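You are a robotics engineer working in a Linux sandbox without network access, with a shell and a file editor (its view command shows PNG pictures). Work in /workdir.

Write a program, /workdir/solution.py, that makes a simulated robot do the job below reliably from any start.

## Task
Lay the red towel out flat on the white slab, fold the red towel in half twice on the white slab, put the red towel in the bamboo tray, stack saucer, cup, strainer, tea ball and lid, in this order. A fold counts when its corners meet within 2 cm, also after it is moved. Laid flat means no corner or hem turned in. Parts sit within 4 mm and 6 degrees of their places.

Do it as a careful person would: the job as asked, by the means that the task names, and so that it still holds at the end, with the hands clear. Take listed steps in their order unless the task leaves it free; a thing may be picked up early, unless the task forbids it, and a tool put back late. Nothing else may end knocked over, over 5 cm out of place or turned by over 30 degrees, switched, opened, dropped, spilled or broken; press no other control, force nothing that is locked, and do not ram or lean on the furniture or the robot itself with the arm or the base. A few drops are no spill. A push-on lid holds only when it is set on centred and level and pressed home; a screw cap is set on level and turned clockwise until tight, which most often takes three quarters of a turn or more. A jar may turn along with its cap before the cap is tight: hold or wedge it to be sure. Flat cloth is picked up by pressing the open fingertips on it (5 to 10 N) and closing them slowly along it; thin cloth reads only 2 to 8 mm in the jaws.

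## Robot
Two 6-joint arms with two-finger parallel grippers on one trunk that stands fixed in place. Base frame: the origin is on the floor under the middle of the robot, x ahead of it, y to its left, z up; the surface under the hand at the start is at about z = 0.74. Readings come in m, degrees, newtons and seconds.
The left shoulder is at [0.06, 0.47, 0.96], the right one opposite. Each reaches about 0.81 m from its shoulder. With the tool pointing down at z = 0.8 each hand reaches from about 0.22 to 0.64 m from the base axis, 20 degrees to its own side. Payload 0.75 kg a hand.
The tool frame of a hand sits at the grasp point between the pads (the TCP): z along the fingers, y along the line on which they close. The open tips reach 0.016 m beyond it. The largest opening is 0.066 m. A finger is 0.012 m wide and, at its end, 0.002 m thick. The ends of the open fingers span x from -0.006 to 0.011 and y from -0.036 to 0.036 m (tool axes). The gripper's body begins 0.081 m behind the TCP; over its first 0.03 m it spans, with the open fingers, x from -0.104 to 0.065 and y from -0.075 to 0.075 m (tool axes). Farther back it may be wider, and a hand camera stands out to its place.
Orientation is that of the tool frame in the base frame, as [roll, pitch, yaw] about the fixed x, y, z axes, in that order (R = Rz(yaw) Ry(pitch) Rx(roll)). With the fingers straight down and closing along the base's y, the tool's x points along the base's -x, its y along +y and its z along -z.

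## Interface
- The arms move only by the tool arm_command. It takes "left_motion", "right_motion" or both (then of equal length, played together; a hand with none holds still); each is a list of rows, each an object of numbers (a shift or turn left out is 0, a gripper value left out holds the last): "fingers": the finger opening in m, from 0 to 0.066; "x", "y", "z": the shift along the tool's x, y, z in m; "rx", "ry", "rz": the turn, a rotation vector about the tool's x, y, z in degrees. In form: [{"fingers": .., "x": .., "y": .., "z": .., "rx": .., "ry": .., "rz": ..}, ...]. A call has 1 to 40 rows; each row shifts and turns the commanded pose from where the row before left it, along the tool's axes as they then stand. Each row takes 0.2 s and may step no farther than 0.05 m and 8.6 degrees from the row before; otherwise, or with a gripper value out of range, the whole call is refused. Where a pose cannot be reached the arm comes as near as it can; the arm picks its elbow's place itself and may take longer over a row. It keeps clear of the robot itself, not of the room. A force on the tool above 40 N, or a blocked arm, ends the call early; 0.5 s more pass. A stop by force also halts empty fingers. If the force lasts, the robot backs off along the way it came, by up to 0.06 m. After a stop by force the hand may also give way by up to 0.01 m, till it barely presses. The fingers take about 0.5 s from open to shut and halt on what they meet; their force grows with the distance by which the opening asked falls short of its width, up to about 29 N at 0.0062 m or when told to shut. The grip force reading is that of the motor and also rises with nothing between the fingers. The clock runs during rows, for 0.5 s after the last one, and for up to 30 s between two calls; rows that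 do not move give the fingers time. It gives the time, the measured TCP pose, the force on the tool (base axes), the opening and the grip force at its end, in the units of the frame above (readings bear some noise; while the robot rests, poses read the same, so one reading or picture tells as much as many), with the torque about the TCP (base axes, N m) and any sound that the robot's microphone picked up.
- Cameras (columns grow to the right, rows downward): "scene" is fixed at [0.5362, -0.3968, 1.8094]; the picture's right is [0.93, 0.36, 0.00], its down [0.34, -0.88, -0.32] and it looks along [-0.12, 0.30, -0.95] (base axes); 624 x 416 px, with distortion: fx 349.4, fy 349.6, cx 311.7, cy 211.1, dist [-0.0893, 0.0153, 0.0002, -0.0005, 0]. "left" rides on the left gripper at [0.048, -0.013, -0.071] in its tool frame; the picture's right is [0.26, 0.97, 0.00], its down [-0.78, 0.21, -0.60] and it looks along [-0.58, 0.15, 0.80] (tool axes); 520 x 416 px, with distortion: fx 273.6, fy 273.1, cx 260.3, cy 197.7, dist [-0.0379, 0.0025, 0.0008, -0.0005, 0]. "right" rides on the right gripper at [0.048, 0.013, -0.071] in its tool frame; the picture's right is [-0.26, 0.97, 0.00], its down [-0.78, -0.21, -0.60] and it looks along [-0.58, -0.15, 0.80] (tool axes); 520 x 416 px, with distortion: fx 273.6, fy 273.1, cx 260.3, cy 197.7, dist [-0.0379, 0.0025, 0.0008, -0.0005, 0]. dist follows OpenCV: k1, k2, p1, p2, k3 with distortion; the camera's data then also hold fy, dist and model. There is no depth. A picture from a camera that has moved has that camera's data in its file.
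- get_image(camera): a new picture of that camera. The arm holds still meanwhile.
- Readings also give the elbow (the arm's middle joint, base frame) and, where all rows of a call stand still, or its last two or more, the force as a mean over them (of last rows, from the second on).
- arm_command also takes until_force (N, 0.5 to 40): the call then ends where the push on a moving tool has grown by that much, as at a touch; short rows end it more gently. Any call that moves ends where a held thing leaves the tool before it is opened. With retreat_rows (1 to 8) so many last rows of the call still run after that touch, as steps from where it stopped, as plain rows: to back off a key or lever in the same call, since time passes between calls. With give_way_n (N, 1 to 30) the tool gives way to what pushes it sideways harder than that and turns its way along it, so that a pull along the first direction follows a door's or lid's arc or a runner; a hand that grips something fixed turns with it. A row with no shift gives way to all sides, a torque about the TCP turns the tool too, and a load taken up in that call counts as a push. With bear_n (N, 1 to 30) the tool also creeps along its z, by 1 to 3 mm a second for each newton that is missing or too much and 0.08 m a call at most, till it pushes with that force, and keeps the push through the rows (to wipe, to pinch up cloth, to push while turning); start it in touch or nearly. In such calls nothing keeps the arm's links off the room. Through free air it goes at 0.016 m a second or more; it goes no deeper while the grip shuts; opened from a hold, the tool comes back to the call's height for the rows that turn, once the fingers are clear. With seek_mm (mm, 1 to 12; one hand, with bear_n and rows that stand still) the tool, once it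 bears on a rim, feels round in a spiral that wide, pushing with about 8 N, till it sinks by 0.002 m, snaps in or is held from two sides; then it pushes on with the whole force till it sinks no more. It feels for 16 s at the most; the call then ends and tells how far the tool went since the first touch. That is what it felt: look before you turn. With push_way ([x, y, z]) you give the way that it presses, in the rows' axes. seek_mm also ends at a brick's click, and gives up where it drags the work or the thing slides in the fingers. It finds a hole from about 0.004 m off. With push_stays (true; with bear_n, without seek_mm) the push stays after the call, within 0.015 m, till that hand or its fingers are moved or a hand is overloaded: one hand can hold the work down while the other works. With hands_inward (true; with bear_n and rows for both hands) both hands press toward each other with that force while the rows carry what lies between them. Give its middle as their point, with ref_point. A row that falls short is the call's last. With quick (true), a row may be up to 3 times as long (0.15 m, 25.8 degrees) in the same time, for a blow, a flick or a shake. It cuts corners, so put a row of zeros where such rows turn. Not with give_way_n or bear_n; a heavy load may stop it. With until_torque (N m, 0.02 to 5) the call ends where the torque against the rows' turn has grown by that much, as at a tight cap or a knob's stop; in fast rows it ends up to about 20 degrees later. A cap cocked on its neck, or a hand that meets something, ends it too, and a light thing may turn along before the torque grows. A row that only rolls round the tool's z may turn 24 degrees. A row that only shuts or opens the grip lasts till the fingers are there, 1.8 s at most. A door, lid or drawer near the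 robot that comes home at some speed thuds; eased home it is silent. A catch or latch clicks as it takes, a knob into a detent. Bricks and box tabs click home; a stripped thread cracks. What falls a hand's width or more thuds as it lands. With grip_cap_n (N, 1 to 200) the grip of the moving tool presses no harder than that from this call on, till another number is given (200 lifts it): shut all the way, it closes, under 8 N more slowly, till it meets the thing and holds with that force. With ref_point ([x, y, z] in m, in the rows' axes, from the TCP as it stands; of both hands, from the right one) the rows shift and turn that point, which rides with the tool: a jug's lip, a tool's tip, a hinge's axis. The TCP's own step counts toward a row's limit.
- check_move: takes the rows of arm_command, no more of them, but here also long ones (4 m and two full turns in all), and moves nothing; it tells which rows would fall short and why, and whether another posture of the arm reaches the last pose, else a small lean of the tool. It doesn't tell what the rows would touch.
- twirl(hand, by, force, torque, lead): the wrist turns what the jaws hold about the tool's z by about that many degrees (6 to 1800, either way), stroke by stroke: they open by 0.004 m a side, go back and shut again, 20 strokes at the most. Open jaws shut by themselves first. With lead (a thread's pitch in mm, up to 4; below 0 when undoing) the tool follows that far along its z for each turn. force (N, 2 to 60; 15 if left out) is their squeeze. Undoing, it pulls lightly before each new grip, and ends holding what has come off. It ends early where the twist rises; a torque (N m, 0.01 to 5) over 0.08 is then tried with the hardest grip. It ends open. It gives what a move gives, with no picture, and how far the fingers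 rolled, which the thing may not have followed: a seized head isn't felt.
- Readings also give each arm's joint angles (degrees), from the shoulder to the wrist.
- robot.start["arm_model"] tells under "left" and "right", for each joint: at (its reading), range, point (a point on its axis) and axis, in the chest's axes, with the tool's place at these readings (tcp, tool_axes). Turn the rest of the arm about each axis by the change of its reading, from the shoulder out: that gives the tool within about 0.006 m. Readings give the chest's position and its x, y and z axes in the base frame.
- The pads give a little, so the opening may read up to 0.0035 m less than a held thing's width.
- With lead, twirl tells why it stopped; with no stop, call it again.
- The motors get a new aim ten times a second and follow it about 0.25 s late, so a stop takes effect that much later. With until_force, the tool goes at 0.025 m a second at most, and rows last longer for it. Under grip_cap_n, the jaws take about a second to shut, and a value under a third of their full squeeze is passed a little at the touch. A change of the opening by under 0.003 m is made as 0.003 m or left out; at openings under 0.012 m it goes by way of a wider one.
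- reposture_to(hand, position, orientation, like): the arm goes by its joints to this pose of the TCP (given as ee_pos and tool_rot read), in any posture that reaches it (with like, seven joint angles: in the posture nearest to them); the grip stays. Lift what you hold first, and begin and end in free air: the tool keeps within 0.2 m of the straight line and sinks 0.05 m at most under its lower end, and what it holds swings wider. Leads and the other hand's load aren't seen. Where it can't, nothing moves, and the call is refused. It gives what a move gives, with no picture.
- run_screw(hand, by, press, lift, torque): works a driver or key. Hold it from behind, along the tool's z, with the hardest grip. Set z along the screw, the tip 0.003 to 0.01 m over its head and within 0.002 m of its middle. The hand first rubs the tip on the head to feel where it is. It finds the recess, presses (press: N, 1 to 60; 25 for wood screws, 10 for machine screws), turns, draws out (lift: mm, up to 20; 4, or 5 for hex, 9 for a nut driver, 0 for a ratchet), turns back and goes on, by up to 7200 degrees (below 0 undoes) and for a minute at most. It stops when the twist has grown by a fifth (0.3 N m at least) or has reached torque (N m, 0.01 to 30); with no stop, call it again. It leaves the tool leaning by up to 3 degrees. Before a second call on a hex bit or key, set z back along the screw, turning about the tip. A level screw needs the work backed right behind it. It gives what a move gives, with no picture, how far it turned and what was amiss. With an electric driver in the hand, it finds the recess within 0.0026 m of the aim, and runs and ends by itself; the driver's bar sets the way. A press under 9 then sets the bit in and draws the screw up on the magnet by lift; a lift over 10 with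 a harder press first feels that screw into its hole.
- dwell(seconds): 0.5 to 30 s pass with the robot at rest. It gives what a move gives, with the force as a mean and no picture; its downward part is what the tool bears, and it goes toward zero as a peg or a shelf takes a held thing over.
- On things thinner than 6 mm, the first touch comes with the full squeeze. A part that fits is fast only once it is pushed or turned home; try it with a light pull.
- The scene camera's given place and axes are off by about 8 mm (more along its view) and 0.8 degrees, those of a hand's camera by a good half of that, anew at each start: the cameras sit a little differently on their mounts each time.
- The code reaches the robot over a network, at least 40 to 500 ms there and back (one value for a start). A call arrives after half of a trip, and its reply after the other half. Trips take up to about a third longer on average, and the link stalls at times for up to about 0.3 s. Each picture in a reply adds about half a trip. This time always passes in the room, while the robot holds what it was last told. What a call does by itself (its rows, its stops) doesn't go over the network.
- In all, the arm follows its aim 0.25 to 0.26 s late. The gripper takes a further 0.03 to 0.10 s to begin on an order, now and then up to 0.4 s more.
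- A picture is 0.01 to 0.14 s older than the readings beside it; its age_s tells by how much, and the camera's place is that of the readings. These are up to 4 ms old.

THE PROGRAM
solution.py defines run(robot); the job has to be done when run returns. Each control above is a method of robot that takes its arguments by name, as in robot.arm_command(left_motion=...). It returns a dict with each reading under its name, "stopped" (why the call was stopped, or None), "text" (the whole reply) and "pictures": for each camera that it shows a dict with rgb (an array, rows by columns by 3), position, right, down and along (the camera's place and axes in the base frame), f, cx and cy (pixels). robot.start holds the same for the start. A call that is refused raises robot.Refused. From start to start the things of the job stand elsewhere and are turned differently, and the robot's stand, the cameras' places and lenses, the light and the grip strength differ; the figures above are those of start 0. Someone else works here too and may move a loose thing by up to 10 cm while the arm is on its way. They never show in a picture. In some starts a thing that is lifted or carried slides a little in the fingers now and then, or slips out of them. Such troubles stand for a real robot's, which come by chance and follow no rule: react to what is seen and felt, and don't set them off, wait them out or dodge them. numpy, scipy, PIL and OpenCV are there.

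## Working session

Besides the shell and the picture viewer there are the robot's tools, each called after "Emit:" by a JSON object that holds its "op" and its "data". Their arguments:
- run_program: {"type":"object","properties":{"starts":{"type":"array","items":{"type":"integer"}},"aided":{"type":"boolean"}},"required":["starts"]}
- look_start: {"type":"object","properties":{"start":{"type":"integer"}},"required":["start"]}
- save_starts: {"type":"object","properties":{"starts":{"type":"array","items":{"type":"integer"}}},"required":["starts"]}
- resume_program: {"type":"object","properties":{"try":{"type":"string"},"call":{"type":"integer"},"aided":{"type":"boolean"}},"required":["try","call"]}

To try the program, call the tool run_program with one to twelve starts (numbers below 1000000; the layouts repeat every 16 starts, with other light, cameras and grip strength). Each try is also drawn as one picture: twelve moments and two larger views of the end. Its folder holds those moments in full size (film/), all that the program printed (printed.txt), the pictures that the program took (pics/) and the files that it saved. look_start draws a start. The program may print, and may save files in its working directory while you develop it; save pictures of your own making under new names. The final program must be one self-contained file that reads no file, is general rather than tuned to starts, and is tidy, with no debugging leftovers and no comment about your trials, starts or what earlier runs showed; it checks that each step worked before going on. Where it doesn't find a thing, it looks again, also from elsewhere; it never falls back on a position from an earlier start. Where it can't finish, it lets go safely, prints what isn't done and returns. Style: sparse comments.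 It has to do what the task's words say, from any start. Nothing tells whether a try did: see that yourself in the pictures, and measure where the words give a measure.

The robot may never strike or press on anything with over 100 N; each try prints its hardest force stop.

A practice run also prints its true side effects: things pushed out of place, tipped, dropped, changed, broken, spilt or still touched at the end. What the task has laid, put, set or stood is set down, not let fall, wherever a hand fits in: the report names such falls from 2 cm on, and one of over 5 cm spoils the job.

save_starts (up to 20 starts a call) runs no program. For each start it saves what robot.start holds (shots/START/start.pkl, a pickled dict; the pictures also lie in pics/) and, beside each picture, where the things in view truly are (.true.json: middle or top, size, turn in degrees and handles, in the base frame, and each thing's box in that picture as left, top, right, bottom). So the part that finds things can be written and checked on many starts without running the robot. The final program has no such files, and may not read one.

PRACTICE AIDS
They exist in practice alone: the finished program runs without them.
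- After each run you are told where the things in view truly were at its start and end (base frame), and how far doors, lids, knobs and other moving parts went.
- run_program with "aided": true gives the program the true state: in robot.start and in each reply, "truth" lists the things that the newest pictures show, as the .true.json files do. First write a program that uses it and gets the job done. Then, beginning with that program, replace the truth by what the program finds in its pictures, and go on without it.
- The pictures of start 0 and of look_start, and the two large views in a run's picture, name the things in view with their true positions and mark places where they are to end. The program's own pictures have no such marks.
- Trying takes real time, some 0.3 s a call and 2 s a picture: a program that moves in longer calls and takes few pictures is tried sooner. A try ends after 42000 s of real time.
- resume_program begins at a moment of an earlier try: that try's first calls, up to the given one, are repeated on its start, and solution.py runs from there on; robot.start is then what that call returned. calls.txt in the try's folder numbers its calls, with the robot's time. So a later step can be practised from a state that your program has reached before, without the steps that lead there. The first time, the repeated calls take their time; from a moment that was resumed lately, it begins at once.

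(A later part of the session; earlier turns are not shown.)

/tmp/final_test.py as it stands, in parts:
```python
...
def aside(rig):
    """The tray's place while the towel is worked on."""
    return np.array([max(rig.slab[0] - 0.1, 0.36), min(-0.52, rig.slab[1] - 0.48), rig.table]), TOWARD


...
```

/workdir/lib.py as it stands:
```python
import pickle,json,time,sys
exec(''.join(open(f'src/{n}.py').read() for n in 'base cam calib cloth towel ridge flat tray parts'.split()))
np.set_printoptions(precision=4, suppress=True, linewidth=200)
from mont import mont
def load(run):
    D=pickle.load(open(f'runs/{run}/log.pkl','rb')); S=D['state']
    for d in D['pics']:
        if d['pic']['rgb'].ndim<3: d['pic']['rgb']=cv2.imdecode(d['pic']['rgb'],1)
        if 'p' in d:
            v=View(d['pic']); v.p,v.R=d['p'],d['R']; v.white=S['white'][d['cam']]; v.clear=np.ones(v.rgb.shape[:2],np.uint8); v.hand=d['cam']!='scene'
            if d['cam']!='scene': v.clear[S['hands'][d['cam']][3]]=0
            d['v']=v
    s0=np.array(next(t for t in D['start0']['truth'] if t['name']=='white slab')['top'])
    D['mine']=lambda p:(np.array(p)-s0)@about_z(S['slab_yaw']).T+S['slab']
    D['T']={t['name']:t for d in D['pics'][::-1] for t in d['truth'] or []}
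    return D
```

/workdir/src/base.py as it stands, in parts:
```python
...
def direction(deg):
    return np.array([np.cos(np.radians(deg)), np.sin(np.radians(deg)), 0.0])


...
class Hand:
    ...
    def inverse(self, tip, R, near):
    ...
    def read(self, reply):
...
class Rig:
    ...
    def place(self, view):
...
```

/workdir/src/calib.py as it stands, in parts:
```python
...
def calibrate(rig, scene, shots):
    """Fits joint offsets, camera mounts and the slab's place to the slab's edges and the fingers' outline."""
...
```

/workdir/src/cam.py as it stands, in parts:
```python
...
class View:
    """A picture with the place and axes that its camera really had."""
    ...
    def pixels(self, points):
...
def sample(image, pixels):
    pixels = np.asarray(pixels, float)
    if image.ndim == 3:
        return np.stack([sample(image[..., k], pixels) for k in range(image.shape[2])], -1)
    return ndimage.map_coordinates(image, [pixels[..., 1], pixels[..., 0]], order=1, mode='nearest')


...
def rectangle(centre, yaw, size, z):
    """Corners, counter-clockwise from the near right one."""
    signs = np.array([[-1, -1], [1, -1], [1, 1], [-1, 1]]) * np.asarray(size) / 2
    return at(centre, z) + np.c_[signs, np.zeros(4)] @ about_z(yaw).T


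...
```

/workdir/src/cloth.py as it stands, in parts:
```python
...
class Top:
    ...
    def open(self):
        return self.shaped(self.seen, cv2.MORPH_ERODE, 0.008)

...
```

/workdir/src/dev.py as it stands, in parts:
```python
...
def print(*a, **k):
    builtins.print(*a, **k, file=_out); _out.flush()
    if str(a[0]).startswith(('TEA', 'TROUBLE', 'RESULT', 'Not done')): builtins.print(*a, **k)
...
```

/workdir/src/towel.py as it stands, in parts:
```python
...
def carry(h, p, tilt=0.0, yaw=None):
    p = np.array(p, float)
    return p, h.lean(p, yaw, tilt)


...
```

View /workdir/v/m.png

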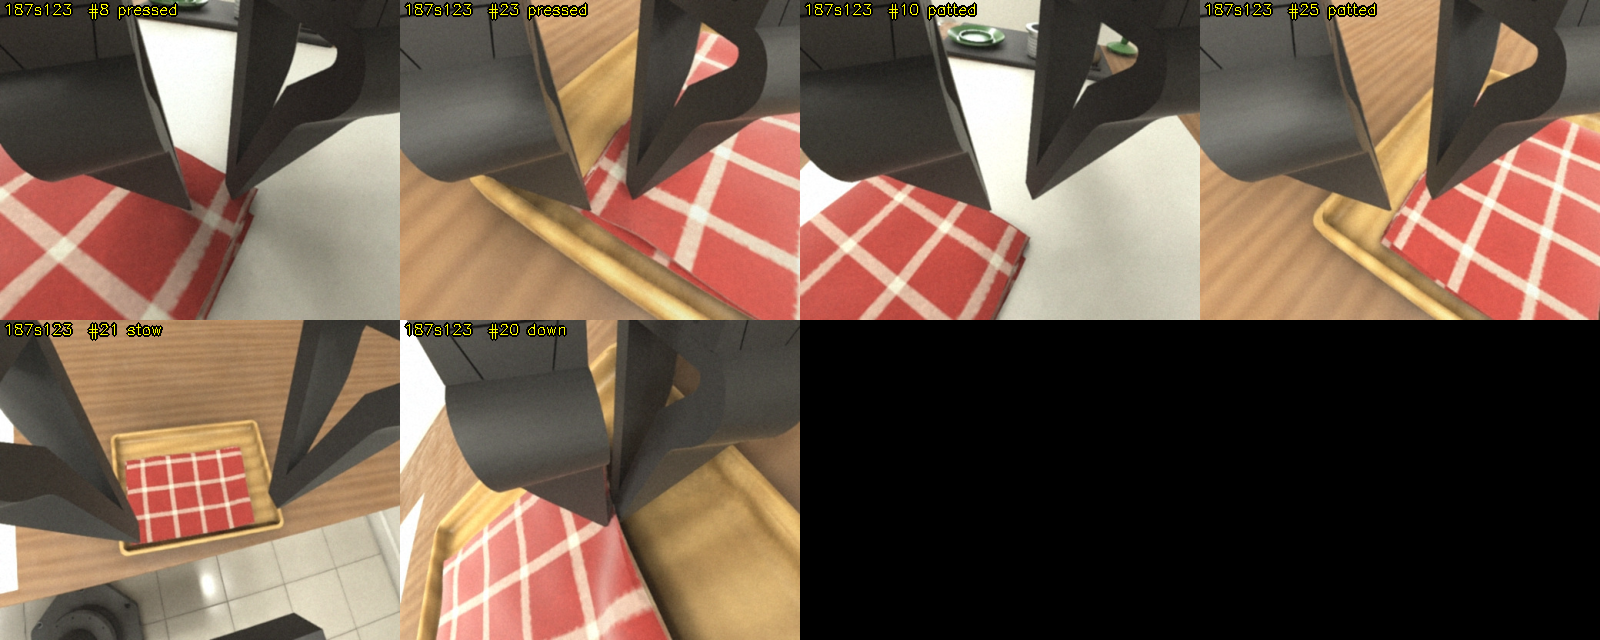

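```bash
cd /workdir; ls runs | tail -3; cat > q19.py <<'E'
exec(open('lib.py').read())
class R: pass
SS=pickle.load(open('surveys.pkl','rb'))
res={}
for s in (123,121,108,94,92,126):
    D=SS[s]
    for d in D['pics']: d['pic']['rgb']=cv2.imdecode(d['pic']['rgb'],1)
    r=R(); r.start=D['start0']; rig=Rig(r); H={h.name:h for h in rig.hands}
    calibrate(rig,View(D['pics'][0]['pic']),[(View(d['pic'],H[d['cam']]),d['q'][d['cam']]) for d in D['pics'][1:13]])
    h=rig.right; c,yaw=aside(rig); h.gap=0.066
    free=ndimage.distance_transform_edt(np.pad(~h.fingers,1))[1:-1,1:-1]
    P=rectangle(c-0.012*direction(yaw),np.radians(yaw),(0.205,0.145),rig.table+0.012); P=np.concatenate([np.linspace(a,b,20) for a,b in zip(P,np.roll(P,1,0))])
    for dx in (-0.08,-0.1,-0.12,-0.14):
      for dy in (0.015,0.035,0.055):
        for z in (0.22,0.25):
            try: p,Rr=carry(h,c+[dx,dy,z],-22,0)
            except Trouble: res.setdefault((dx,dy,z),[]).append(None); continue
            h.q=h.inverse(p,Rr,np.array([0,0,1,0,1.,0]))-h.offset
            v=rig.place(View(D['pics'][2]['pic'],h))
            res.setdefault((dx,dy,z),[]).append((int(sample(free,v.pixels(P)).min()),int(np.degrees(np.arctan2(Rr[0,2],-Rr[2,2]))),int((v.p-c)[0]*1000)))
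for k,v in res.items(): print(k,v)
E
python3 q19.py
```

```text
185_start123
186_start123
187_start123Traceback (most recent call last):
  File "/workdir/q19.py", line 10, in <module>
    h=rig.right; c,yaw=aside(rig); h.gap=0.066
                       ~~~~~^^^^^
  File "<string>", line 1495, in aside
NameError: name 'TOWARD' is not defined
```

```bash
cd /workdir; sed -i 's/^class R: pass/class R: pass\nTOWARD=-95.0/' q19.py; python3 q19.py
```

```text
(-0.08, 0.015, 0.22) [(0, -22, -89), (0, -22, -86), (0, -22, -90), (0, -22, -89), (0, -22, -93), (0, -22, -90)]
(-0.08, 0.015, 0.25) [(0, -22, -89), (0, -22, -86), (0, -22, -90), (0, -22, -89), (0, -22, -93), (0, -22, -90)]
(-0.08, 0.035, 0.22) [(0, -22, -89), (0, -22, -86), (0, -22, -90), (0, -22, -89), (0, -22, -93), (0, -22, -90)]
(-0.08, 0.035, 0.25) [(0, -22, -89), (0, -22, -86), (0, -22, -90), (0, -22, -89), (0, -22, -93), (0, -22, -90)]
(-0.08, 0.055, 0.22) [(0, -22, -89), (0, -22, -86), (0, -22, -90), (0, -22, -89), (0, -22, -93), (0, -22, -90)]
(-0.08, 0.055, 0.25) [(1, -22, -89), (3, -22, -86), (3, -22, -90), (7, -22, -89), (0, -22, -93), (0, -22, -90)]
(-0.1, 0.015, 0.22) [(0, -22, -109), (0, -22, -106), (0, -22, -110), (0, -22, -109), (0, -22, -113), (0, -22, -110)]
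(-0.1, 0.015, 0.25) [(0, -22, -109), (0, -22, -106), (0, -22, -110), (0, -22, -109), (0, -22, -113), (0, -22, -110)]
(-0.1, 0.035, 0.22) [(0, -22, -109), (0, -22, -106), (0, -22, -110), (0, -22, -109), (0, -22, -113), (0, -22, -110)]
(-0.1, 0.035, 0.25) [(0, -22, -109), (0, -22, -106), (0, -22, -110), (0, -22, -109), (0, -22, -113), (0, -22, -110)]
(-0.1, 0.055, 0.22) [(0, -22, -109), (0, -22, -106), (0, -22, -110), (0, -22, -109), (0, -22, -113), (0, -22, -110)]
(-0.1, 0.055, 0.25) [(2, -22, -109), (3, -22, -106), (3, -22, -110), (5, -22, -109), (0, -22, -113), (0, -22, -110)]
(-0.12, 0.015, 0.22) [(0, -22, -129), (0, -22, -126), (0, -22, -130), (0, -22, -129), (0, -22, -133), (0, -22, -130)]
(-0.12, 0.015, 0.25) [(0, -22, -129), (0, -22, -126), (0, -22, -130), (0, -22, -129), (0, -22, -133), (0, -22, -130)]
(-0.12, 0.035, 0.22) [(0, -22, -129), (0, -22, -126), (0, -22, -130), (0, -22, -129), (0, -22, -133), (0, -22, -130)]
(-0.12, 0.035, 0.25) [(0, -22, -129), (0, -22, -126), (0, -22, -130), (0, -22, -129), (0, -22, -133), (0, -22, -130)]
(-0.12, 0.055, 0.22) [(0, -22, -129), (0, -22, -126), (0, -22, -130), (0, -22, -129), (0, -22, -133), (0, -22, -130)]
(-0.12, 0.055, 0.25) [(4, -22, -129), (6, -22, -126), (5, -22, -130), (9, -22, -129), (0, -22, -133), (0, -22, -130)]
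(-0.14, 0.015, 0.22) [(0, -22, -149), (0, -22, -146), (0, -22, -150), (0, -22, -149), (0, -22, -153), (0, -22, -150)]
(-0.14, 0.015, 0.25) [(0, -22, -149), (0, -22, -146), (0, -22, -150), (0, -22, -149), (0, -22, -153), (0, -22, -150)]
(-0.14, 0.035, 0.22) [(0, -22, -149), (0, -22, -146), (0, -22, -150), (0, -22, -149), (0, -22, -153), (0, -22, -150)]
(-0.14, 0.035, 0.25) [(0, -22, -149), (2, -22, -146), (0, -22, -150), (0, -22, -149), (0, -22, -153), (0, -22, -150)]
(-0.14, 0.055, 0.22) [(4, -22, -149), (6, -22, -146), (4, -22, -150), (8, -22, -149), (0, -22, -153), (0, -22, -150)]
(-0.14, 0.055, 0.25) [(11, -22, -149), (13, -22, -146), (11, -22, -150), (14, -22, -149), (0, -22, -153), (7, -22, -150)]
```

```bash
cd /workdir; python3 - <<'E'
s=open('q19.py').read()
s=s.replace("for dx in (-0.08,-0.1,-0.12,-0.14):","for dx,tilt in [(a,b) for a in (-0.08,-0.1,-0.12,-0.14) for b in (-22,-15,-8,0)]:").replace("(0.015,0.035,0.055)","(0.015,0.035,0.055,0.075)").replace("(0.22,0.25)","(0.2,0.23,0.26)").replace("-22,0)\n","tilt,0)\n").replace("(dx,dy,z)","(dx,dy,z,tilt)")
s=s.replace("for k,v in res.items(): print(k,v)","for m,k,v in sorted([(min(x[0] for x in v),k,v[0]) for k,v in res.items() if None not in v])[-25:]: print(m,k,v)")
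open('q19.py','w').write(s)
E
python3 q19.py
```

```text
0 (-0.08, 0.055, 0.2, 0) (0, 0, -125)
0 (-0.08, 0.055, 0.23, -22) (0, -22, -89)
0 (-0.08, 0.055, 0.23, -15) (0, -15, -101)
0 (-0.08, 0.055, 0.23, -8) (0, -8, -113)
0 (-0.08, 0.055, 0.23, 0) (0, 0, -125)
0 (-0.08, 0.055, 0.26, -22) (4, -22, -89)
0 (-0.08, 0.055, 0.26, -15) (5, -15, -101)
0 (-0.08, 0.055, 0.26, -8) (6, -8, -113)
0 (-0.08, 0.055, 0.26, 0) (9, 0, -125)
0 (-0.08, 0.075, 0.2, -22) (0, -22, -89)
0 (-0.08, 0.075, 0.2, -15) (0, -15, -101)
0 (-0.08, 0.075, 0.2, -8) (0, -8, -113)
0 (-0.08, 0.075, 0.2, 0) (0, 0, -125)
0 (-0.08, 0.075, 0.23, -22) (0, -22, -89)
0 (-0.08, 0.075, 0.23, -15) (0, -15, -101)
0 (-0.08, 0.075, 0.23, -8) (0, -8, -113)
0 (-0.08, 0.075, 0.23, 0) (0, 0, -125)
0 (-0.08, 0.075, 0.26, -22) (0, -22, -89)
0 (-0.08, 0.075, 0.26, -15) (0, -15, -101)
0 (-0.08, 0.075, 0.26, -8) (0, -8, -113)
0 (-0.08, 0.075, 0.26, 0) (0, 0, -125)
1 (-0.14, 0.055, 0.26, -22) (11, -22, -149)
1 (-0.12, 0.055, 0.26, 0) (11, 0, -165)
1 (-0.1, 0.055, 0.26, 0) (11, 0, -145)
3 (-0.14, 0.055, 0.26, 0) (10, 0, -185)
```

```bash
cd /workdir; sed -i 's/for a in (-0.08,-0.1,-0.12,-0.14) for b in (-22,-15,-8,0)/for a in (-0.04,-0.02,0,0.02,0.04) for b in (-15,-8,0,8)/; s/(0.015,0.035,0.055,0.075)/(-0.02,0,0.015,0.035,0.055)/' q19.py; python3 q19.py
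```

```text
0 (0.04, 0.055, 0.23, 0) (1, 0, -5)
0 (0.04, 0.055, 0.23, 8) (1, 7, -17)
0 (0.04, 0.055, 0.26, -8) (1, -8, 6)
0 (0.04, 0.055, 0.26, 0) (0, 0, -5)
0 (0.04, 0.055, 0.26, 8) (1, 7, -17)
1 (-0.04, 0.015, 0.26, 8) (1, 7, -97)
1 (-0.04, 0.035, 0.26, 0) (1, 0, -85)
1 (-0.04, 0.055, 0.23, 8) (1, 7, -97)
1 (-0.02, 0, 0.26, 8) (1, 7, -77)
1 (-0.02, 0.055, 0.23, 0) (1, 0, -65)
1 (-0.02, 0.055, 0.26, 0) (1, 0, -65)
1 (0, 0.015, 0.26, 0) (1, 0, -45)
1 (0, 0.035, 0.26, 0) (1, 0, -45)
1 (0, 0.055, 0.26, -8) (7, -8, -33)
1 (0.02, -0.02, 0.26, -8) (1, -8, -13)
1 (0.02, 0, 0.26, 8) (1, 7, -37)
1 (0.02, 0.055, 0.23, -8) (1, -8, -13)
1 (0.02, 0.055, 0.26, -8) (1, -8, -13)
1 (0.04, 0, 0.2, -8) (1, -8, 6)
1 (0.04, 0, 0.23, -8) (1, -8, 6)
1 (0.04, 0.015, 0.23, -8) (1, -8, 6)
1 (0.04, 0.015, 0.23, 8) (1, 7, -17)
1 (0.04, 0.055, 0.2, -8) (1, -8, 6)
1 (0.04, 0.055, 0.26, -15) (1, -15, 18)
5 (-0.04, 0.055, 0.26, 0) (10, 0, -85)
```

```bash
cd /workdir; python3 - <<'E'
s=open('q19.py').read()
s=s.replace("for a in (-0.04,-0.02,0,0.02,0.04) for b in (-15,-8,0,8)","for a in (-0.06,-0.045,-0.03,0,0.03,0.045,0.06) for b in ((0,85),(0,-95),(-15,85),(-15,-95))").replace("(-0.02,0,0.015,0.035,0.055)","(-0.06,-0.03,0,0.03,0.06)").replace("tilt,0)\n","*tilt)\n").replace("(0.2,0.23,0.26)","(0.22,0.25)")
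open('q19.py','w').write(s)
E
python3 q19.py
```

```text
4 (-0.06, -0.06, 0.25, (-15, 85)) (15, -1, -78)
4 (-0.045, -0.03, 0.22, (-15, 85)) (14, -1, -63)
4 (-0.03, -0.06, 0.22, (0, 85)) (13, 0, -50)
4 (-0.03, -0.06, 0.25, (0, 85)) (12, 0, -50)
5 (0.045, 0.03, 0.22, (-15, -95)) (14, 1, 63)
5 (0.06, 0.06, 0.25, (-15, -95)) (14, 1, 78)
6 (0.045, 0.06, 0.22, (-15, -95)) (16, 1, 63)
7 (-0.045, -0.06, 0.22, (-15, 85)) (16, -1, -63)
8 (0.03, 0.03, 0.22, (-15, -95)) (16, 1, 48)
10 (-0.045, -0.06, 0.25, (0, 85)) (17, 0, -65)
10 (-0.03, 0, 0.25, (-15, 85)) (18, -1, -48)
11 (-0.045, -0.06, 0.22, (0, 85)) (19, 0, -65)
11 (-0.045, 0, 0.25, (-15, 85)) (21, -1, -63)
12 (-0.06, -0.06, 0.25, (0, 85)) (22, 0, -80)
13 (-0.045, -0.03, 0.25, (-15, 85)) (23, -1, -63)
13 (0.045, 0.03, 0.25, (-15, -95)) (23, 1, 63)
14 (-0.03, -0.06, 0.22, (-15, 85)) (14, -1, -48)
14 (0.03, 0.06, 0.22, (-15, -95)) (14, 1, 48)
15 (-0.045, -0.06, 0.25, (-15, 85)) (25, -1, -63)
15 (0.045, 0.06, 0.25, (-15, -95)) (25, 1, 63)
16 (-0.03, -0.03, 0.22, (-15, 85)) (17, -1, -48)
16 (0.03, 0.03, 0.25, (-15, -95)) (19, 1, 48)
17 (-0.03, -0.06, 0.25, (-15, 85)) (17, -1, -48)
17 (0.03, 0.06, 0.25, (-15, -95)) (17, 1, 48)
19 (-0.03, -0.03, 0.25, (-15, 85)) (19, -1, -48)
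```

```bash
cd /workdir; sed -n 1,99p src/parts.py; cat src/tea.py
```

```text
# ---------------------------------------------------------------- seeing the tea things

BOARD_TOP = 0.01
ROUND = np.array([direction(a) for a in range(0, 360, 6)])


class Part:
    """A round thing. Its rings are (radius, height over the foot, thickness, side on which green lies: 1 inside, -1 outside, 0 any).

    grip is (width, height, how far the fingertips go past it, force); seat is the foot's height over that of the part it stands in."""

    def __init__(self, name, radius, height, rings, grip=None, base=None, seat=0.0):
        self.name, self.radius, self.height, self.rings = name, radius, height, np.array(rings)
        self.grip, self.base, self.seat = grip, base, seat
        self.foot, self.home, self.axis, self.placed = None, None, UP, False


def tea_set():
    saucer = Part('saucer', 0.051, 0.0145, [(0.0504, 0.0145, 0.003, 1), (0.0272, 0.012, 0, 0)])
    cup = Part('cup', 0.031, 0.066, [(0.0273, 0.066, 0, -1), (0.031, 0.066, 0, 0)], (0.062, 0.06, 0.012, 22), saucer, 0.005)
    strainer = Part('strainer', 0.0314, 0.043, [(0.0314, 0.043, 0.002, 0), (0.0231, 0.043, 0, 0)], (0.0628, 0.042, 0.006, 12), cup, 0.0255)
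    ball = Part('tea ball', 0.013, 0.026, [(0.0123, 0.0113, 0, 0)], (0.026, 0.0113, 0.004, 6), strainer, 0.002)
    lid = Part('lid', 0.032, 0.033, [(0.0322, 0.01, 0.003, 0), (0.0083, 0.031, 0, 0)], (0.017, 0.024, 0.007, 22), strainer, 0.036)
    return saucer, cup, strainer, ball, lid


PARTS = SAUCER, CUP, STRAINER, BALL, LID = tea_set()


def greenness(rgb):
    r, g, b = np.moveaxis(rgb, -1, 0)
    return (g - np.maximum(r, b)) / (g + 0.1)


def likeness(top, part):
    """How much the surroundings of each point look like this part from above, and how much of them is seen."""
    def mean(image, inner, outer):
        r = np.hypot(*np.mgrid[-32:33, -32:33]) * top.step
        kernel = ((r >= inner) & (r <= outer)).astype(np.float32)
        total, area = (cv2.filter2D((m * top.seen).astype(np.float32), -1, kernel / kernel.sum(), borderType=cv2.BORDER_CONSTANT) for m in (image, 1))
        return np.maximum(total, 0) / np.maximum(area, 0.2)

    rgb = cv2.GaussianBlur(top.rgb, (0, 0), 0.6)
    green, light = np.clip(greenness(rgb) / 0.1, 0, 1), rgb.max(2)
    grey = np.clip((0.25 - np.ptp(rgb, axis=2) / (light + 0.05)) / 0.1, 0, 1)
    slopes = [cv2.Sobel(np.log(rgb + 0.1), -1, *k) for k in ((1, 0), (0, 1))]
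    edge = np.clip(np.sqrt(np.sum(np.square(slopes), (0, 3))) / 1.2, 0, 1)
    r = part.radius
    if part is CUP:
        score = mean(green, 0.027, 0.031) * mean((1 - green) * np.clip(light / 0.4, 0, 1), 0, 0.024)
    elif part is STRAINER:
        score = mean(grey, 0, r - 0.002) * mean(edge, r - 0.002, r + 0.002) * (1 - 0.8 * mean(edge, r + 0.007, r + 0.012)) * mean(edge, 0.012, 0.025) ** 0.5
    elif part is BALL:
        brown = np.clip(((rgb[..., 0] - rgb[..., 2]) / (light + 0.05) - 0.12) / 0.12, 0, 1) * (1 - green)
        score = mean(brown, 0, r - 0.002) * mean(edge, r - 0.002, r + 0.002) ** 0.5 * (1 - mean(np.clip(light / 0.8, 0, 1), r + 0.003, r + 0.012)) \
            * (1 - 0.7 * mean(brown, r + 0.003, r + 0.012))
    else:
        score = mean(green, 0, r - 0.002) - mean(green, r + 0.003, r + 0.01)
    return score, mean(1, 0, r) * cv2.blur(top.seen.astype(np.float32), (int(2 * r / top.step),) * 2) ** 2


def spot(views, part, centre, feet, taken=(), half=0.3):
    """The likeliest place of this part's foot, clear of the taken (place, radius), and its score."""
    best = (None, 0.0)
    for z in feet:
        tops = [Top(v, at(centre, z + part.rings[0, 1]), half, 0.002) for v in views]
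        scores, weights = np.array([likeness(top, part) for top in tops]).swapaxes(0, 1)
        score = (scores * weights).sum(0) / (weights.sum(0) + 0.1)
        places = tops[0].places(np.stack(np.meshgrid(*[np.arange(len(score))] * 2), -1))
        for p, r in taken:
            score[np.linalg.norm(places[..., :2] - p[:2], axis=2) < 0.8 * (r + part.radius)] = 0
        if score.max() > best[1]:
            best = (at(places.reshape(-1, 3)[score.argmax()], z), float(score.max()))
    return best


def upright(axis):
    """The least turn that takes z to axis."""
    normal = np.cross(UP, axis)
    return turned(unit(normal) * np.arctan2(np.linalg.norm(normal), axis[2]))


def ring_pixels(view, part, foot, axis, wider=0.0):
    """Where the rings show, for one foot or many."""
    toward = view.p - np.reshape(foot, (-1, 3)).mean(0)
    if part is BALL:
        return view.pixels((foot + part.rings[0, 1] * UP)[..., None, :] + (part.rings[0, 0] + wider) * ROUND @ upright(unit(toward - part.rings[0, 1] * UP)).T)
    out = ROUND @ upright(axis).T
    points = [(r + wider) * out + (z - thick * (out @ toward > r))[:, None] * axis for r, z, thick, _ in part.rings]
    return view.pixels(foot[..., None, :] + np.concatenate(points))


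def fit_rings(views, part, foot, axis=UP, reach=0.012, rise=0.003, lean=1.0):
    """Foot and axis for which the rings lie on edges, and the share of them that does (nan if they are out of sight).

    reach, rise and lean (degrees) tell how far off the first guess may be."""
    kinds = np.repeat(part.rings[:, 3], 60)


# ---------------------------------------------------------------- stacking the tea things

OVERVIEWS = [(0.25, 0.3, 0), (0.42, 0.24, 0), (0.4, 0.42, -30), (0.27, 0.16, 0), (0.5, 0.36, 0), (0.28, 0.44, 0)]
STAND = (0.185, 0.095)      # front of the robot's platform, and its top over the table


def hide(view, points):
    pixels = view.pixels(points)
    pixels = pixels[pixels[:, 0] > -1e3]
    if len(pixels) > 2:
        cv2.fillConvexPoly(view.clear, cv2.convexHull(pixels.round().astype(np.int32)), 0)


def look_past(rig, h):
    """A view with the fingers masked as they stand, and with them what they hold, which is measured anew."""
    view = rig.look(h)
    tip, R = h.pose
    ends = np.array([[(x, y, z) for x in xs for y in (-0.001, thick)] for xs, thick, z in (((-0.007, 0.007), 0.003, 0.001), ((-0.028, 0.024), 0.034, -0.07))])
    view.clear[:] = 1
    for side in (-1, 1):
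        hide(view, tip + (np.linspace(*ends, 15).reshape(-1, 3) + [0, h.gap / 2, 0]) * [1, side, 1] @ R.T)
    if h.load:
        part, foot, axis = h.load[0], tip + R @ h.load[1], R @ h.load[2]
        if part is not BALL:
            fits = [fit_rings([view], part, foot, axis, *doubt) for doubt in ((0.004, 0.0015, 0.2), (0.01, 0.004, 8.0))]
            fit = fits[int(np.nan_to_num(fits[1][2]) > np.nan_to_num(fits[0][2]) + 0.15)]
            if np.linalg.norm(fit[0] - foot) > 0.0025 or fit is fits[1] or not fit[2] > 0.55: print('   in hand', ((fit[0] - foot) * 1000).round(1), np.degrees(fit[1] - axis).round(1), np.round([f[2] for f in fits], 2), h.gap, off_truth(rig, part, *fit[:2])) #D
            if fit[2] > 0.5:
                foot, axis = fit[:2]
                h.load = (part, R.T @ (foot - tip), R.T @ axis)
        hide(view, np.concatenate([foot + z * axis + (part.radius + 0.001) * ROUND @ upright(axis).T for z in (0, part.rings[0, 1])]))
    return view


def room(rig, h, tip, R, gap, but):
    """Least distance from the hand in this pose to the tea things, the table and the robot's platform."""
    centres, radii = h.balls(tip, R, gap)
    gaps = [np.hypot(np.maximum(centres[:, 0] - STAND[0], 0), np.maximum(centres[:, 2] - rig.table - STAND[1], 0)) - radii,
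            (centres[:, 2] - radii - rig.table - BOARD_TOP)[radii > 0.012]]
    for part in PARTS:
        if part.foot is not None and part not in but:
            aside = np.linalg.norm(centres[:, :2] - part.foot[:2], axis=1) - part.radius
            gaps.append(np.hypot(np.maximum(aside, 0), np.maximum(centres[:, 2] - part.foot[2] - part.height, 0)) - radii)
    return float(np.concatenate(gaps).min())


def under(part):
    return [part] + (under(part.base) if part.base else [])


def seat_of(part):
    return at(part.base.foot, SAUCER.foot[2] + sum(p.seat for p in under(part)))


def gripping(part, foot, axis, yaw, tilt):
    R = upright(axis) @ tool(yaw, tilt)
    return foot + part.grip[1] * axis + part.grip[2] * R[:, 2], R


def opening(part):
    return min(OPEN, part.grip[0] + 0.02)


def plan_grip(rig, h, part):
    """Yaw and tilt of the grip, and the yaw at the stack, that leave the most room and are nearest to upright."""
    def best_yaw(foot, axis, tilt, but):
        ways = []
        for off in range(-90, 91, 15):
            tip, R = gripping(part, foot, axis, h.bearing(foot) + off, tilt)
            poses = [tip, tip + 0.03 * UP + 0.02 * R[:, 0], tip + 0.06 * UP]
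            if all(h.reaches(p, R, 1.5) for p in poses):
                free = min(room(rig, h, p, R, opening(part), but) for p in poses)
                ways.append((min(free, 0.012) + min(free, 0.002) * 4 - 4e-5 * abs(off), h.bearing(foot) + off))
        return max(ways, default=(-1, 0))

    plans = []
    for tilt in range(-9, 50, 3):
        (a, yaw), (b, yaw_there) = best_yaw(part.foot, part.axis, tilt, under(part) if stacked(part, 0.03) else [part]), best_yaw(seat_of(part), UP, tilt, under(part))
        plans.append((a + b - 2e-4 * abs(tilt), yaw, tilt, yaw_there))
    if max(plans)[0] < 0:
        raise Trouble(f'the {part.name} cannot be gripped where it is')
    return max(plans)[1:]


def stacked(part, within):
    return part.base is not None and part.base.foot is not None and dist(part.foot, part.base.foot) < within


def seated(part, within):
    return stacked(part, within) and part.axis[2] > np.cos(np.radians(5)) and abs(part.foot[2] - seat_of(part)[2]) < 0.0035


def has(h, part):
    return -0.0055 < h.gap - part.grip[0] < 0.0025


def move(rig, h, path, **options):
    """Raises Slip if the hand loses its load on the way."""
    for _ in range(2):
        played = rig.go({h: path}, **options)
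        if h.load and not has(h, h.load[0]):
            raise Slip
        if played or not h.load:
            break
        path = path[-2:]


def travel(rig, h, tip, R):
    """Up, across over the tea things, and down. A load stays as low as it can."""
    now, R_now = h.goal
    gap, floor, clearance = (None, 0.015, np.linalg.norm(h.load[1]) + 0.02) if h.load else (OPEN, 0.08, 0.03)
    passed = [p for p in PARTS if p.foot is not None and min(dist(p.foot, q) for q in np.linspace(now, tip, 20)) < p.radius + 0.065]
    height = max([p.foot[2] + p.height for p in passed] + [rig.table + floor]) + clearance
    if dist(now, tip) < 0.04 and np.linalg.norm(turn_between(R_now, R)) < 0.3:
        move(rig, h, [(tip, R, gap)], step=0.02, rest=1)
    else:
        move(rig, h, [(at(now, max(now[2], height)), None, gap), (at(tip, max(tip[2], height)), R), (tip, R)], step=0.025, rest=1)


def likeliest(rig, views, part, centre, half, in_turn=True):
    """The part's foot: on the table or the board, clear of the others, or in its seat if that is ready."""
    taken = [(p.foot, p.radius) for p in PARTS if p.foot is not None and p is not part]
    found = [spot(views, part, centre, (rig.table, rig.table + BOARD_TOP), taken, half)]
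    if in_turn and part.base:
        foot, score = spot(views, part, seat_of(part), [seat_of(part)[2]], (), 0.07)
        found += [(foot, score)] * (foot is not None and dist(foot, seat_of(part)) < 0.025)
    if in_turn: print('   spot', part.name, found) #D
    return max(found, key=lambda f: f[1])[0]


def search(rig, h, parts, views=3):
    """Finds these parts in pictures from above."""
    seen = []
    for x, y, yaw in OVERVIEWS[:views]:
        travel(rig, h, np.array([x, y, rig.table + 0.3]), tool(yaw))
        seen.append(look_past(rig, h))
    for part in parts:
        part.foot, part.axis = None, UP
    for part in sorted(parts, key=[SAUCER, CUP, LID, STRAINER, BALL].index):
        part.foot = likeliest(rig, seen, part, (0.5, 0.3), 0.34, len(parts) == 1)


def inspect(rig, h, part, R=None):
    """A close look at the part where it was last seen. Gives the view if it is there, and updates its pose."""
    for again in range(2):
        inside = part is BALL and stacked(part, 0.02)
        top = part.foot + (STRAINER.height if inside else part.height) * UP
        R = h.lean(top + 0.05 * UP) if R is None else R
        if h.load:
            tip = top + R @ [0.025, 0.08, -0.12]
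        else:
            tip = top + R @ ([0.03, 0, -0.12] if part is SAUCER else [0, 0, -0.085] if inside else [0.012, 0, -0.07])
        travel(rig, h, at(tip, max(tip[2], rig.table + 0.18 * bool(h.load))), R)
        view = look_past(rig, h)
        if inside:
            part.foot = ball_in(view, seat_of(part))
            if part.foot is not None: print('   ball', ((part.foot - seat_of(part)) * 1000).round(1), off_truth(rig, part, part.foot, UP)) #D
            return None if part.foot is None else view
        levels = [seat_of(part)[2]] if stacked(part, 0.012) else sorted([rig.table, rig.table + BOARD_TOP], key=lambda z: abs(z - part.foot[2]))
        if part is BALL:
            levels = [rig.table + BOARD_TOP * on_board(view, part.foot)]
        foot, axis, support = measure([view], part, part.foot, levels[:1] if h.load and not again else levels)
        if not support > 0.75 or stacked(part, 0.02): print('   see', part.name, foot, 'tilt %.0f support %.2f' % (np.degrees(np.arccos(axis[2])), support), off_truth(rig, part, foot, axis)) #D
        if support > 0.58:
            if not (h.load and dist(foot, part.foot) < 0.003):
                part.foot, part.axis = foot, axis
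            return view
        guess = likeliest(rig, [view], part, part.foot, 0.15)
        if guess is None or dist(guess, part.foot) < 0.005:
            return None
        part.foot, part.axis = guess, UP


def locate(rig, h, part, R=None):
    for views in (0, 3, 6):
        if views:
            search(rig, h, [part], views)
        view = part.foot is not None and inspect(rig, h, part, R)
        if view:
            return view
    raise Trouble(f'the {part.name} was not found')


def pick(rig, h, part):
    """Grips and lifts the part, and gives the yaw for the hand at the stack; None if it has to be tried again."""
    yaw, tilt, yaw_there = plan_grip(rig, h, part)
    tip, R = gripping(part, part.foot, part.axis, yaw, tilt)
    wide = part.grip[0] > 0.05
    back = 0.02 * wide * unit(R[:, 0] - R[:, 0] @ part.axis * part.axis)
    travel(rig, h, tip + back + (part.height - part.grip[1] + part.grip[2] + 0.02) * part.axis, R)
    foot, _, support = fit_rings([look_past(rig, h)], part, part.foot, part.axis, 0.006, 0.0004, 0.4)
    if not support > 0.5:
        print('   above', ((foot - part.foot) * 1000).round(1), round(support, 2)) #D
        return None
    tip = gripping(part, foot, part.axis, yaw, tilt)[0]
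    rig.go({h: [(None, None, opening(part)), (tip + back, R)]}, step=0.008)
    if wide:
        rig.settle([h], 0.001, 4, 0.002)
        rig.go({h: (tip, R)}, step=0.006)
    rig.settle([h], 0.0015, 5, 0.001 if part is BALL else 0.002)
    rig.settle([h], 0.0022, 8, 0.0016 if part is BALL else 0.0025)
    e = h.tip - tip #D
    rig.fingers([h], 0, grip_cap_n=part.grip[3])
    print('   at grip', (e * 1000).round(1), 'tilt', tilt, 'gap', h.gap, rig.last[h.name + '_grip_force']) #D
    if not has(h, part):
        rig.fingers([h], opening(part))
        rig.go({h: (h.goal[0] + 0.05 * UP,)}, step=0.012)
        return None
    tip, R = h.pose
    pad = R.T @ (foot + part.grip[1] * part.axis - tip) * [1, 0, 1]
    h.load = (part, pad - part.grip[1] * R.T @ part.axis, R.T @ part.axis)
    part.home = foot
    move(rig, h, [(h.goal[0] + 0.03 * UP,)], step=0.01)
    part.foot = None
    return yaw_there


def holding(h, target, yaw):
    """The pose that holds the load level with its foot at target."""
    level = upright(h.goal[1] @ h.load[2]).T @ h.goal[1]
    R = about_z(np.radians(yaw + 90 - heading(level[:, 1]))) @ level
    return target - R @ h.load[1], R


def place(rig, h, yaw, bias):
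    """Lets the held part go just over its seat."""
    part = h.load[0]
    base, mouth = part.base, part.base.height - part.seat

    def over(height):
        return holding(h, seat_of(part) + bias + height * UP, yaw)

    for k in range(4):
        known = base.foot
        from_afar = k or part is not CUP and dist(h.tip, known) > 0.015
        if from_afar:
            locate(rig, h, base, over(0)[1])
        if dist(base.foot, known) > 0.003:
            print('   base moved', ((base.foot - known) * 1000).round(1)) #D
            yaw = yaw + h.bearing(base.foot) - h.bearing(known)
            for p in under(base)[1:]:
                p.foot = p.foot + at(base.foot - known, 0)
        travel(rig, h, *over(mouth + 0.012))
        foot, _, support = fit_rings([look_past(rig, h)], SAUCER, SAUCER.foot, UP, 0.004, 0.0004, 0.4)
        print('   low', ((foot - SAUCER.foot) * 1000).round(1), round(support, 2)) #D
        if support > 0.6 and dist(foot, SAUCER.foot) < 0.0025 or from_afar and not support < 0.15:
            break
        move(rig, h, [(h.goal[0] + 0.04 * UP,)])
    move(rig, h, [over(mouth + 0.004)], step=0.006)
    rig.settle([h], 0.001, 5, 0.002)
    tip, R = over(0.004 if part is LID else 0.003)
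    rim = seat_of(part)[2] + mouth
    tip[2] = {BALL: rim - 0.0125 + 0.012 * abs(R[2, 0]), STRAINER: rim + 0.002 + 0.006 * abs(R[2, 0])}.get(part, tip[2])
    move(rig, h, [(tip, R)], step=0.006)
    rig.settle([h], 0.0008 if part is CUP else 0.0012, 8, 0.002)
    rig.settle([h], 0.002, 6, 0.003)
    print('   down', ((h.tip - over(0)[0]) * 1000).round(1), h.force) #D
    rig.look(h, 'down') #D
    rig.fingers([h], min(OPEN, part.grip[0] + (0.0025 if part is BALL else 0.012)))
    if part is BALL:
        rig.fingers([h], 0.02)
    h.load, part.foot, part.axis = None, seat_of(part), UP
    rig.go({h: (tip + 0.04 * UP,)}, step=0.008)


def set_down(rig, h, spot):
    part = h.load[0]
    travel(rig, h, *holding(h, spot + 0.02 * UP, h.bearing(spot)))
    move(rig, h, [holding(h, spot + 0.001 * UP, h.bearing(spot))], step=0.006)
    rig.settle([h], 0.003, 4, 0.001)
    rig.fingers([h], min(part.grip[0] + 0.014, OPEN))
    h.load, part.foot = None, spot
    rig.go({h: (h.goal[0] + 0.04 * UP,)}, step=0.01)


def stack(rig):
    h = rig.left
    if not CUP.placed:
        search(rig, h, PARTS)
        locate(rig, h, SAUCER)
    vacant = []
    for part in [p for p in PARTS[1:] if not p.placed]:
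        print(part.name, rig.last['clock']) #D
        inward = at(SAUCER.foot - part.base.foot, 0)
        bias = unit(inward) * min(np.linalg.norm(inward), 0.001) * (part is STRAINER)
        for k in range(8):
            view = locate(rig, h, part)
            if part is CUP and stacked(CUP, 0.02):
                foot, _, support = fit_rings([view], SAUCER, SAUCER.foot, UP, 0.005, 0.0004, 0.4)
                SAUCER.foot = foot if support > 0.5 else SAUCER.foot
                print('   cup off', ((CUP.foot - SAUCER.foot) * 1000).round(1), round(support, 2)) #D
                bias = bias - 0.7 * at(CUP.foot - SAUCER.foot, 0) * seated(CUP, 0.004)
            if seated(part, {CUP: 0.0016 if k < 3 else 0.0033, BALL: 0.012}.get(part, 0.004)):
                part.placed = True
                break
            vacant += [part.foot] * (part in (CUP, STRAINER))
            try:
                yaw = pick(rig, h, part)
                spots = [p for p in vacant if all(q.foot is None or dist(p, q.foot) > q.radius + 0.04 for q in PARTS)]
                if yaw is not None and part is BALL and spots:
                    vacant = []     # set down once, the ball rocks onto its flat side and later lands without a leap
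                    set_down(rig, h, min(spots, key=lambda p: dist(p, h.shoulder)))
                    rig.look(h, 'rest0') #D
                    rig.robot.dwell(seconds=20)
                elif yaw is not None:
                    place(rig, h, yaw, bias)
            except Slip:
                print('   SLIP', h.gap, h.tip) #D
                h.load, part.foot, part.axis = None, seat_of(part) if dist(h.tip, seat_of(part)) < 0.02 else None, UP
        else:
            raise Trouble(f'the {part.name} is not in its place')
```

```bash
cd /workdir; grep -H "^TEA" runs/1[5-8]*/mine.txt | sed "s/runs.//; s/.mine.txt:TEA//; s/'//g" | cut -c1-90
```

```text
161_start32 [(2.2, 31), (1.4, 14), (1.4, -7), (1.0, 31)] 1286.7
161_start33 [(0.0, 31), (2.0, 14), (1.0, -7), (1.0, 31)] 1264.0
161_start34 [(1.4, 31), (1.0, 14), (3.6, -7), (0.0, 31)] 1224.2
161_start35 [(1.4, 31), (1.0, 14), (1.0, -8), (1.0, 31)] 1196.7
161_start36 [(0.0, 31), (1.0, 14), (3.2, -7), (1.0, 31)] 1345.1
161_start37 [(2.2, 31), (2.0, 14), (1.0, -8), (0.0, 31)] 1364.2
161_start38 [(0.0, 31), (1.0, 14), (1465.5, -791), (301.5, -36)] 1419.7
161_start39 [(1.0, 31), (1.0, 14), (8.1, -7), (0.0, 31)] 1176.2
161_start40 [(1.0, 31), (1.0, 14), (0.0, -7), (0.0, 31)] 983.4
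161_start41 [(0.0, 31), (1.0, 14), (0.0, -7), (1.0, 31)] 1458.0
161_start42 [(0.0, 31), (1.4, 14), (1.0, -7), (0.0, 31)] 956.5
161_start43 [(1.0, 31), (1.0, 14), (3.2, -7), (0.0, 31)] 1534.0
165_start44 [(2.0, 31), (2.2, 14), (3.2, -7), (1.0, 31)] 1216.1
165_start45 [(1.0, 31), (1.0, 14), (1.0, -8), (1.0, 31)] 1032.0
165_start46 [(2.2, 31), (0.0, 14), (1.0, -7), (1.4, 31)] 1193.8
165_start47 [(0.0, 31), (1.0, 14), (2.0, -8), (0.0, 31)] 817.8
165_start48 [(1.0, 31), (1.0, 14), (2.2, -7), (1.0, 31)] 1160.1
165_start49 [(1.0, 31), (1.4, 14), (4.5, -7), (1.0, 31)] 764.0
165_start50 [(1.4, 31), (2.2, 14), (1.0, -7), (1.0, 31)] 1139.0
165_start51 [(2.2, 31), (1.4, 14), (4.5, -8), (0.0, 31)] 606.6
165_start52 [(1.0, 31), (2.0, 14), (1.4, -7), (0.0, 31)] 902.7
165_start53 [(1.0, 31), (1.4, 14), (0.0, -7), (0.0, 31)] 1176.3
165_start54 [(0.0, 31), (1.4, 14), (4.1, -8), (0.0, 31)] 690.1
165_start55 [(2.0, 31), (2.2, 14), (6.1, -7), (1.0, 31)] 1171.2
166_start56 [(1.0, 31), (1.4, 14), (1.0, -7), (1.0, 31)] 814.9
166_start57 [(2.2, 31), (2.0, 14), (4.1, -7), (0.0, 31)] 799.5
166_start58 [(1.0, 31), (1.0, 14), (1.4, -7), (1.0, 31)] 964.9
166_start59 [(1.0, 31), (1.0, 14), (3.0, -7), (1.0, 31)] 812.4
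166_start60 [(3.2, 31), (0.0, 14), (1.0, -7), (1.0, 31)] 942.5
166_start61 [(1.4, 31), (1.0, 14), (0.0, -8), (1.0, 31)] 1445.0
166_start62 [(1.0, 31), (2.0, 14), (1.0, -7), (0.0, 31)] 1054.3
166_start63 [(1.0, 31), (1.0, 14), (1.0, -8), (0.0, 31)] 816.6
166_start64 [(1.0, 31), (2.0, 14), (4.0, -7), (1.0, 31)] 891.5
166_start65 [(1.0, 31), (1.0, 14), (1.0, -7), (1.0, 31)] 1010.6
166_start66 [(1.0, 31), (1.4, 14), (1.0, -7), (0.0, 31)] 867.9
166_start71 [(9153.8, -60772), (8904.3, 60796), (77.0, -9), (160.3, -9)] 842.1
172_start69 [(1.4, 31), (0.0, 14), (2.2, -7), (0.0, 31)] 752.2
172_start75 [(1.4, 31), (1.4, 14), (3.2, -7), (1.0, 31)] 887.1
172_start76 [(3.2, 31), (2.2, 14), (3.2, -7), (0.0, 31)] 867.3
173_start80 [(2.0, 31), (1.4, 14), (1.0, -7), (1.0, 31)] 707.0
173_start81 [(1.4, 31), (1.0, 14), (2.2, -7), (0.0, 31)] 1237.7
173_start82 [(1.0, 31), (1.4, 14), (1.0, -8), (1.0, 31)] 613.3
173_start83 [(2.0, 31), (2.2, 14), (3.6, -7), (1.0, 31)] 977.3
173_start87 [(0.0, 31), (1.4, 14), (1.4, -7), (1.0, 31)] 701.8
173_start90 [(1.4, 31), (2.0, 14), (1.0, -7), (1.0, 31)] 1214.9
174_start100 [(1.0, 31), (1.0, 14), (1.0, -7), (0.0, 31)] 1285.7
174_start101 [(2.0, 31), (0.0, 14), (1.0, -7), (1.0, 31)] 2177.8
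174_start102 [(1.4, 31), (1.0, 14), (0.0, -8), (1.0, 31)] 962.1
174_start92 [(1.0, 31), (2.2, 14), (2.2, -7), (1.0, 31)] 1835.0
174_start93 [(1.4, 31), (1.0, 14), (0.0, -7), (1.0, 31)] 1065.1
174_start95 [(2.0, 31), (1.0, 14), (2.2, -6), (0.0, 31)] 1966.4
174_start96 [(0.0, 31), (1.0, 14), (5.0, -7), (0.0, 31)] 2042.0
174_start99 [(2.2, 31), (0.0, 14), (1.0, -8), (1.0, 31)] 1910.8
```

```bash
cd /workdir; grep -h "^   ball " runs/1[67]*/mine.txt | awk '{printf "%s;", $0} NR%3==0 {print ""}' | cut -c1-200; diff src/tea.py src/tea_roll.py | grep '^>' | sed -n '/def roll\|def centre\|def nudge/,$p' | head -70; ls runs | grep -E "^06[5-9]"; grep -h -i -E "ball|roll" runs/068*/printed.txt | head -40 | cut -c1-160
```

```text
   ball [2.2 1.2 0. ] T[ 0.3 -0.5 -0.7] t25;   ball [0.7 0.7 0. ] T[0.4 0.4 3.5] t25;   ball [-0.6  2.9  0. ] T[ 0.5 -0.9  0.6] t25;
   ball [ 0.7 -1.3  0. ] T[ 0.2 -0.4  0.3] t25;   ball [-0.7  3.4  0. ] T[1.2 0.9 0.6] t25;   ball [ 2.  -0.4  0. ] T[ 0.5  0.  -0.5] t25;
   ball [ 3.7 -3.3  0. ] T[ 5.   0.6 -0.7] t136;   ball [ 0.2 -1.   0. ] T[ 0.2 -0.1 -0. ] t25;   ball [ 1.5 -0.3  0. ] T[ 1.5 -2.2  0.6] t25;
   ball [ 0.9 -0.4  0. ] T[-0.9 -0.7  0.1] t25;   ball [-0.5  2.4  0. ] T[0.6 1.1 0.7] t25;   ball [-0.5 -0.1  0. ] T[ 0.8 -0.1  1. ] t32;
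   ball [-0.5 -0.9  0. ] T[ 0.5 -0.7 -0.1] t25;   ball [ 0.7 -1.3  0. ] T[ 0.5 -0.7 -0.4] t25;   ball [-0.4 -0.9  0. ] T[ 0.5  0.1 -0.6] t25;
   ball [ 0.6 -0.8  0. ] T[-0.7  0.7  0.4] t32;   ball [-1.   4.9  0. ] T[0.5 1.6 3.6] t25;   ball [-0.3 -1.   0. ] T[0.  0.1 0.4] t25;
   ball [ 1.7 -1.   0. ] T[-0.7 -0.5 -0. ] t25;   ball [ 0.3 -1.   0. ] T[1.6 0.1 0.5] t25;   ball [ 1.  -1.7  0. ] T[ 0.3 -0.7 -0.5] t25;
   ball [ 0.7 -1.3  0. ] T[ 0.1  0.3 -0.1] t25;   ball [-1.3 -0.7  0. ] T[ 1.7 -2.1 -0.3] t34;   ball [0.5 0.1 0. ] T[ 0.7 -0.   0.3] t25;
   ball [ 1.5 -2.6  0. ] T[ 0.  -0.6  0.5] t25;   ball [ 0.5 -1.4  0. ] T[-0.5  0.4  0.3] t25;   ball [ 2.4 -0.8  0. ] T[1.  0.4 0.9] t25;
   ball [0.2 0.4 0. ] T[0.3 0.8 0.1] t25;   ball [ 1.3 -1.5  0. ] T[ 0.6 -1.5 -0.9] t25;   ball [ 0.9 -1.2  0. ] T[-0.4 -0.3  0.2] t25;
   ball [-0.1  1.   0. ] T[ 0.4 -0.9 -1. ] t25;   ball [-3.5  0.4  0. ] T[-1.4  0.5 -0.5] t25;   ball [1.  0.1 0. ] T[-0.1  0.1  2.8] t25;
   ball [ 0.3 -1.5  0. ] T[-0.1 -0.9  0.4] t25;   ball [1.2 1.6 0. ] T[ 0.4  0.  -0.7] t25;   ball [0.4 3.5 0. ] T[1.8 0.8 0.6] t25;
   ball [2.2 1.2 0. ] T[-0.2  0.9  0.1] t25;   ball [1.  0.1 0. ] T[ 0.1 -0.7 -0.9] t25;   ball [1.3 0.7 0. ] T[-0.4  0.3  4.5] t32;
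   ball [ 1.  -0.3  0. ] T[ 0.4 -0.4  1.5] t32;   ball [-0.5  2.4  0. ] T[0.8 0.5 0.4] t25;   ball [4. 0. 0.] T[ 3.1  0.1 -0.2] t25;
   ball [-0.5 -0.2  0. ] T[-0.1 -0.8  0. ] t25;   ball [1.  0.2 0. ] T[-0.4 -0.2  0.5] t25;   ball [0.7 0.7 0. ] T[ 1.3 -0.4 -0.9] t25;
   ball [ 0.  -0.5  0. ] T[-0.8 -0.1 -0.7] t25;   ball [0.  2.5 0. ] T[0.6 0.4 0.9] t25;   ball [0. 0. 0.] T[-1.3 -1.1 -0.2] t25;
   ball [-2.7  1.2  0. ] T[-1.9 -0.1 -0.9] t132;   ball [3.8 5.3 0. ] T[ 0.5  0.1 -0.3] t137;   ball [1. 0. 0.] T[-0.2 -0.6  0.5] t25;
> def centre_ball(rig, h):
>     """The tea ball rocks back when it is rolled. So the fingertips roll it half the way and turn it round, and it rocks on."""
>     for _ in range(6):
>         off = at(BALL.foot - seat_of(BALL), 0)
>         if np.linalg.norm(off) < 0.0028:
>             return
>         crown = seat_of(BALL) + (BALL.height - 0.0035) * UP
>         side = wrap(heading(off) - h.bearing(crown), 180)
>         turns = -np.copysign(np.linspace(0, 165, 12), side)
>         tools = [h.ease(crown, tool(h.bearing(crown) + side + turn)) for turn in turns]
>         start, pivot = crown + off + 0.001 * unit(off), crown + 0.5 * off - 0.001 * UP
>         travel(rig, h, start + 0.035 * UP, tools[0])
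>         rig.fingers([h], 0.01)
>         rig.go({h: (start + 0.005 * UP,)}, step=0.008)
>         rig.settle([h], 0.0012, 5)
>         rig.go({h: (start - 0.001 * UP,)}, step=0.003, free=False)
>         a = (h.tip - start) * 1000, h.force
>         rig.go({h: (start - 0.001 * UP - off,)}, step=0.003, free=False)
>         rig.look(h, 'rolled'); print('   roll', a[0].round(1), a[1], ((h.tip - h.goal[0]) * 1000).round(1), h.force, off_truth(rig, BALL, seat_of(BALL), UP))
>         rig.go({h: [(pivot + about_z(np.radians(turn)) @ (0.001 * unit(off) - 0.5 * off), R) for turn, R in zip(turns, tools)]}, turn=7.5, free=False)
>         rig.look(h, 'turned'); print('   turn', ((h.tip - h.goal[0]) * 1000).round(1), h.force, off_truth(rig, BALL, seat_of(BALL), UP))
>         rig.go({h: [(h.goal[0] + 0.006 * UP,), (h.goal[0] + 0.04 * UP,)]}, step=0.005)
>         locate(rig, h, BALL)
>     search(rig, h, PARTS)
>     locate(rig, h, SAUCER)
>     for part in PARTS[1:]:
>         print(part.name, rig.last['clock'])
>         for k in range(6):
>                 print('   cup off', ((CUP.foot - SAUCER.foot) * 1000).round(1), round(support, 2))
>                 if yaw is not None:
>                 print('   SLIP', h.gap, h.tip)
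>         if part is BALL:
>             centre_ball(rig, h)
065_start10
065_start14
065_start5
065_start7
065_start8
065_start9
066_start1
066_start10
066_start11
066_start12
066_start2
066_start7
066_start8
066_start9
067_start13
067_start15
067_start4
067_start6
067_start7
068_start10
068_start13
068_start3
068_start4
068_start6
068_start8
069_start1
069_start10
069_start2
069_start3
069_start4
069_start6
TROUBLE the tea ball was not found
TROUBLE the tea ball was not found
TROUBLE the tea ball was not found
```

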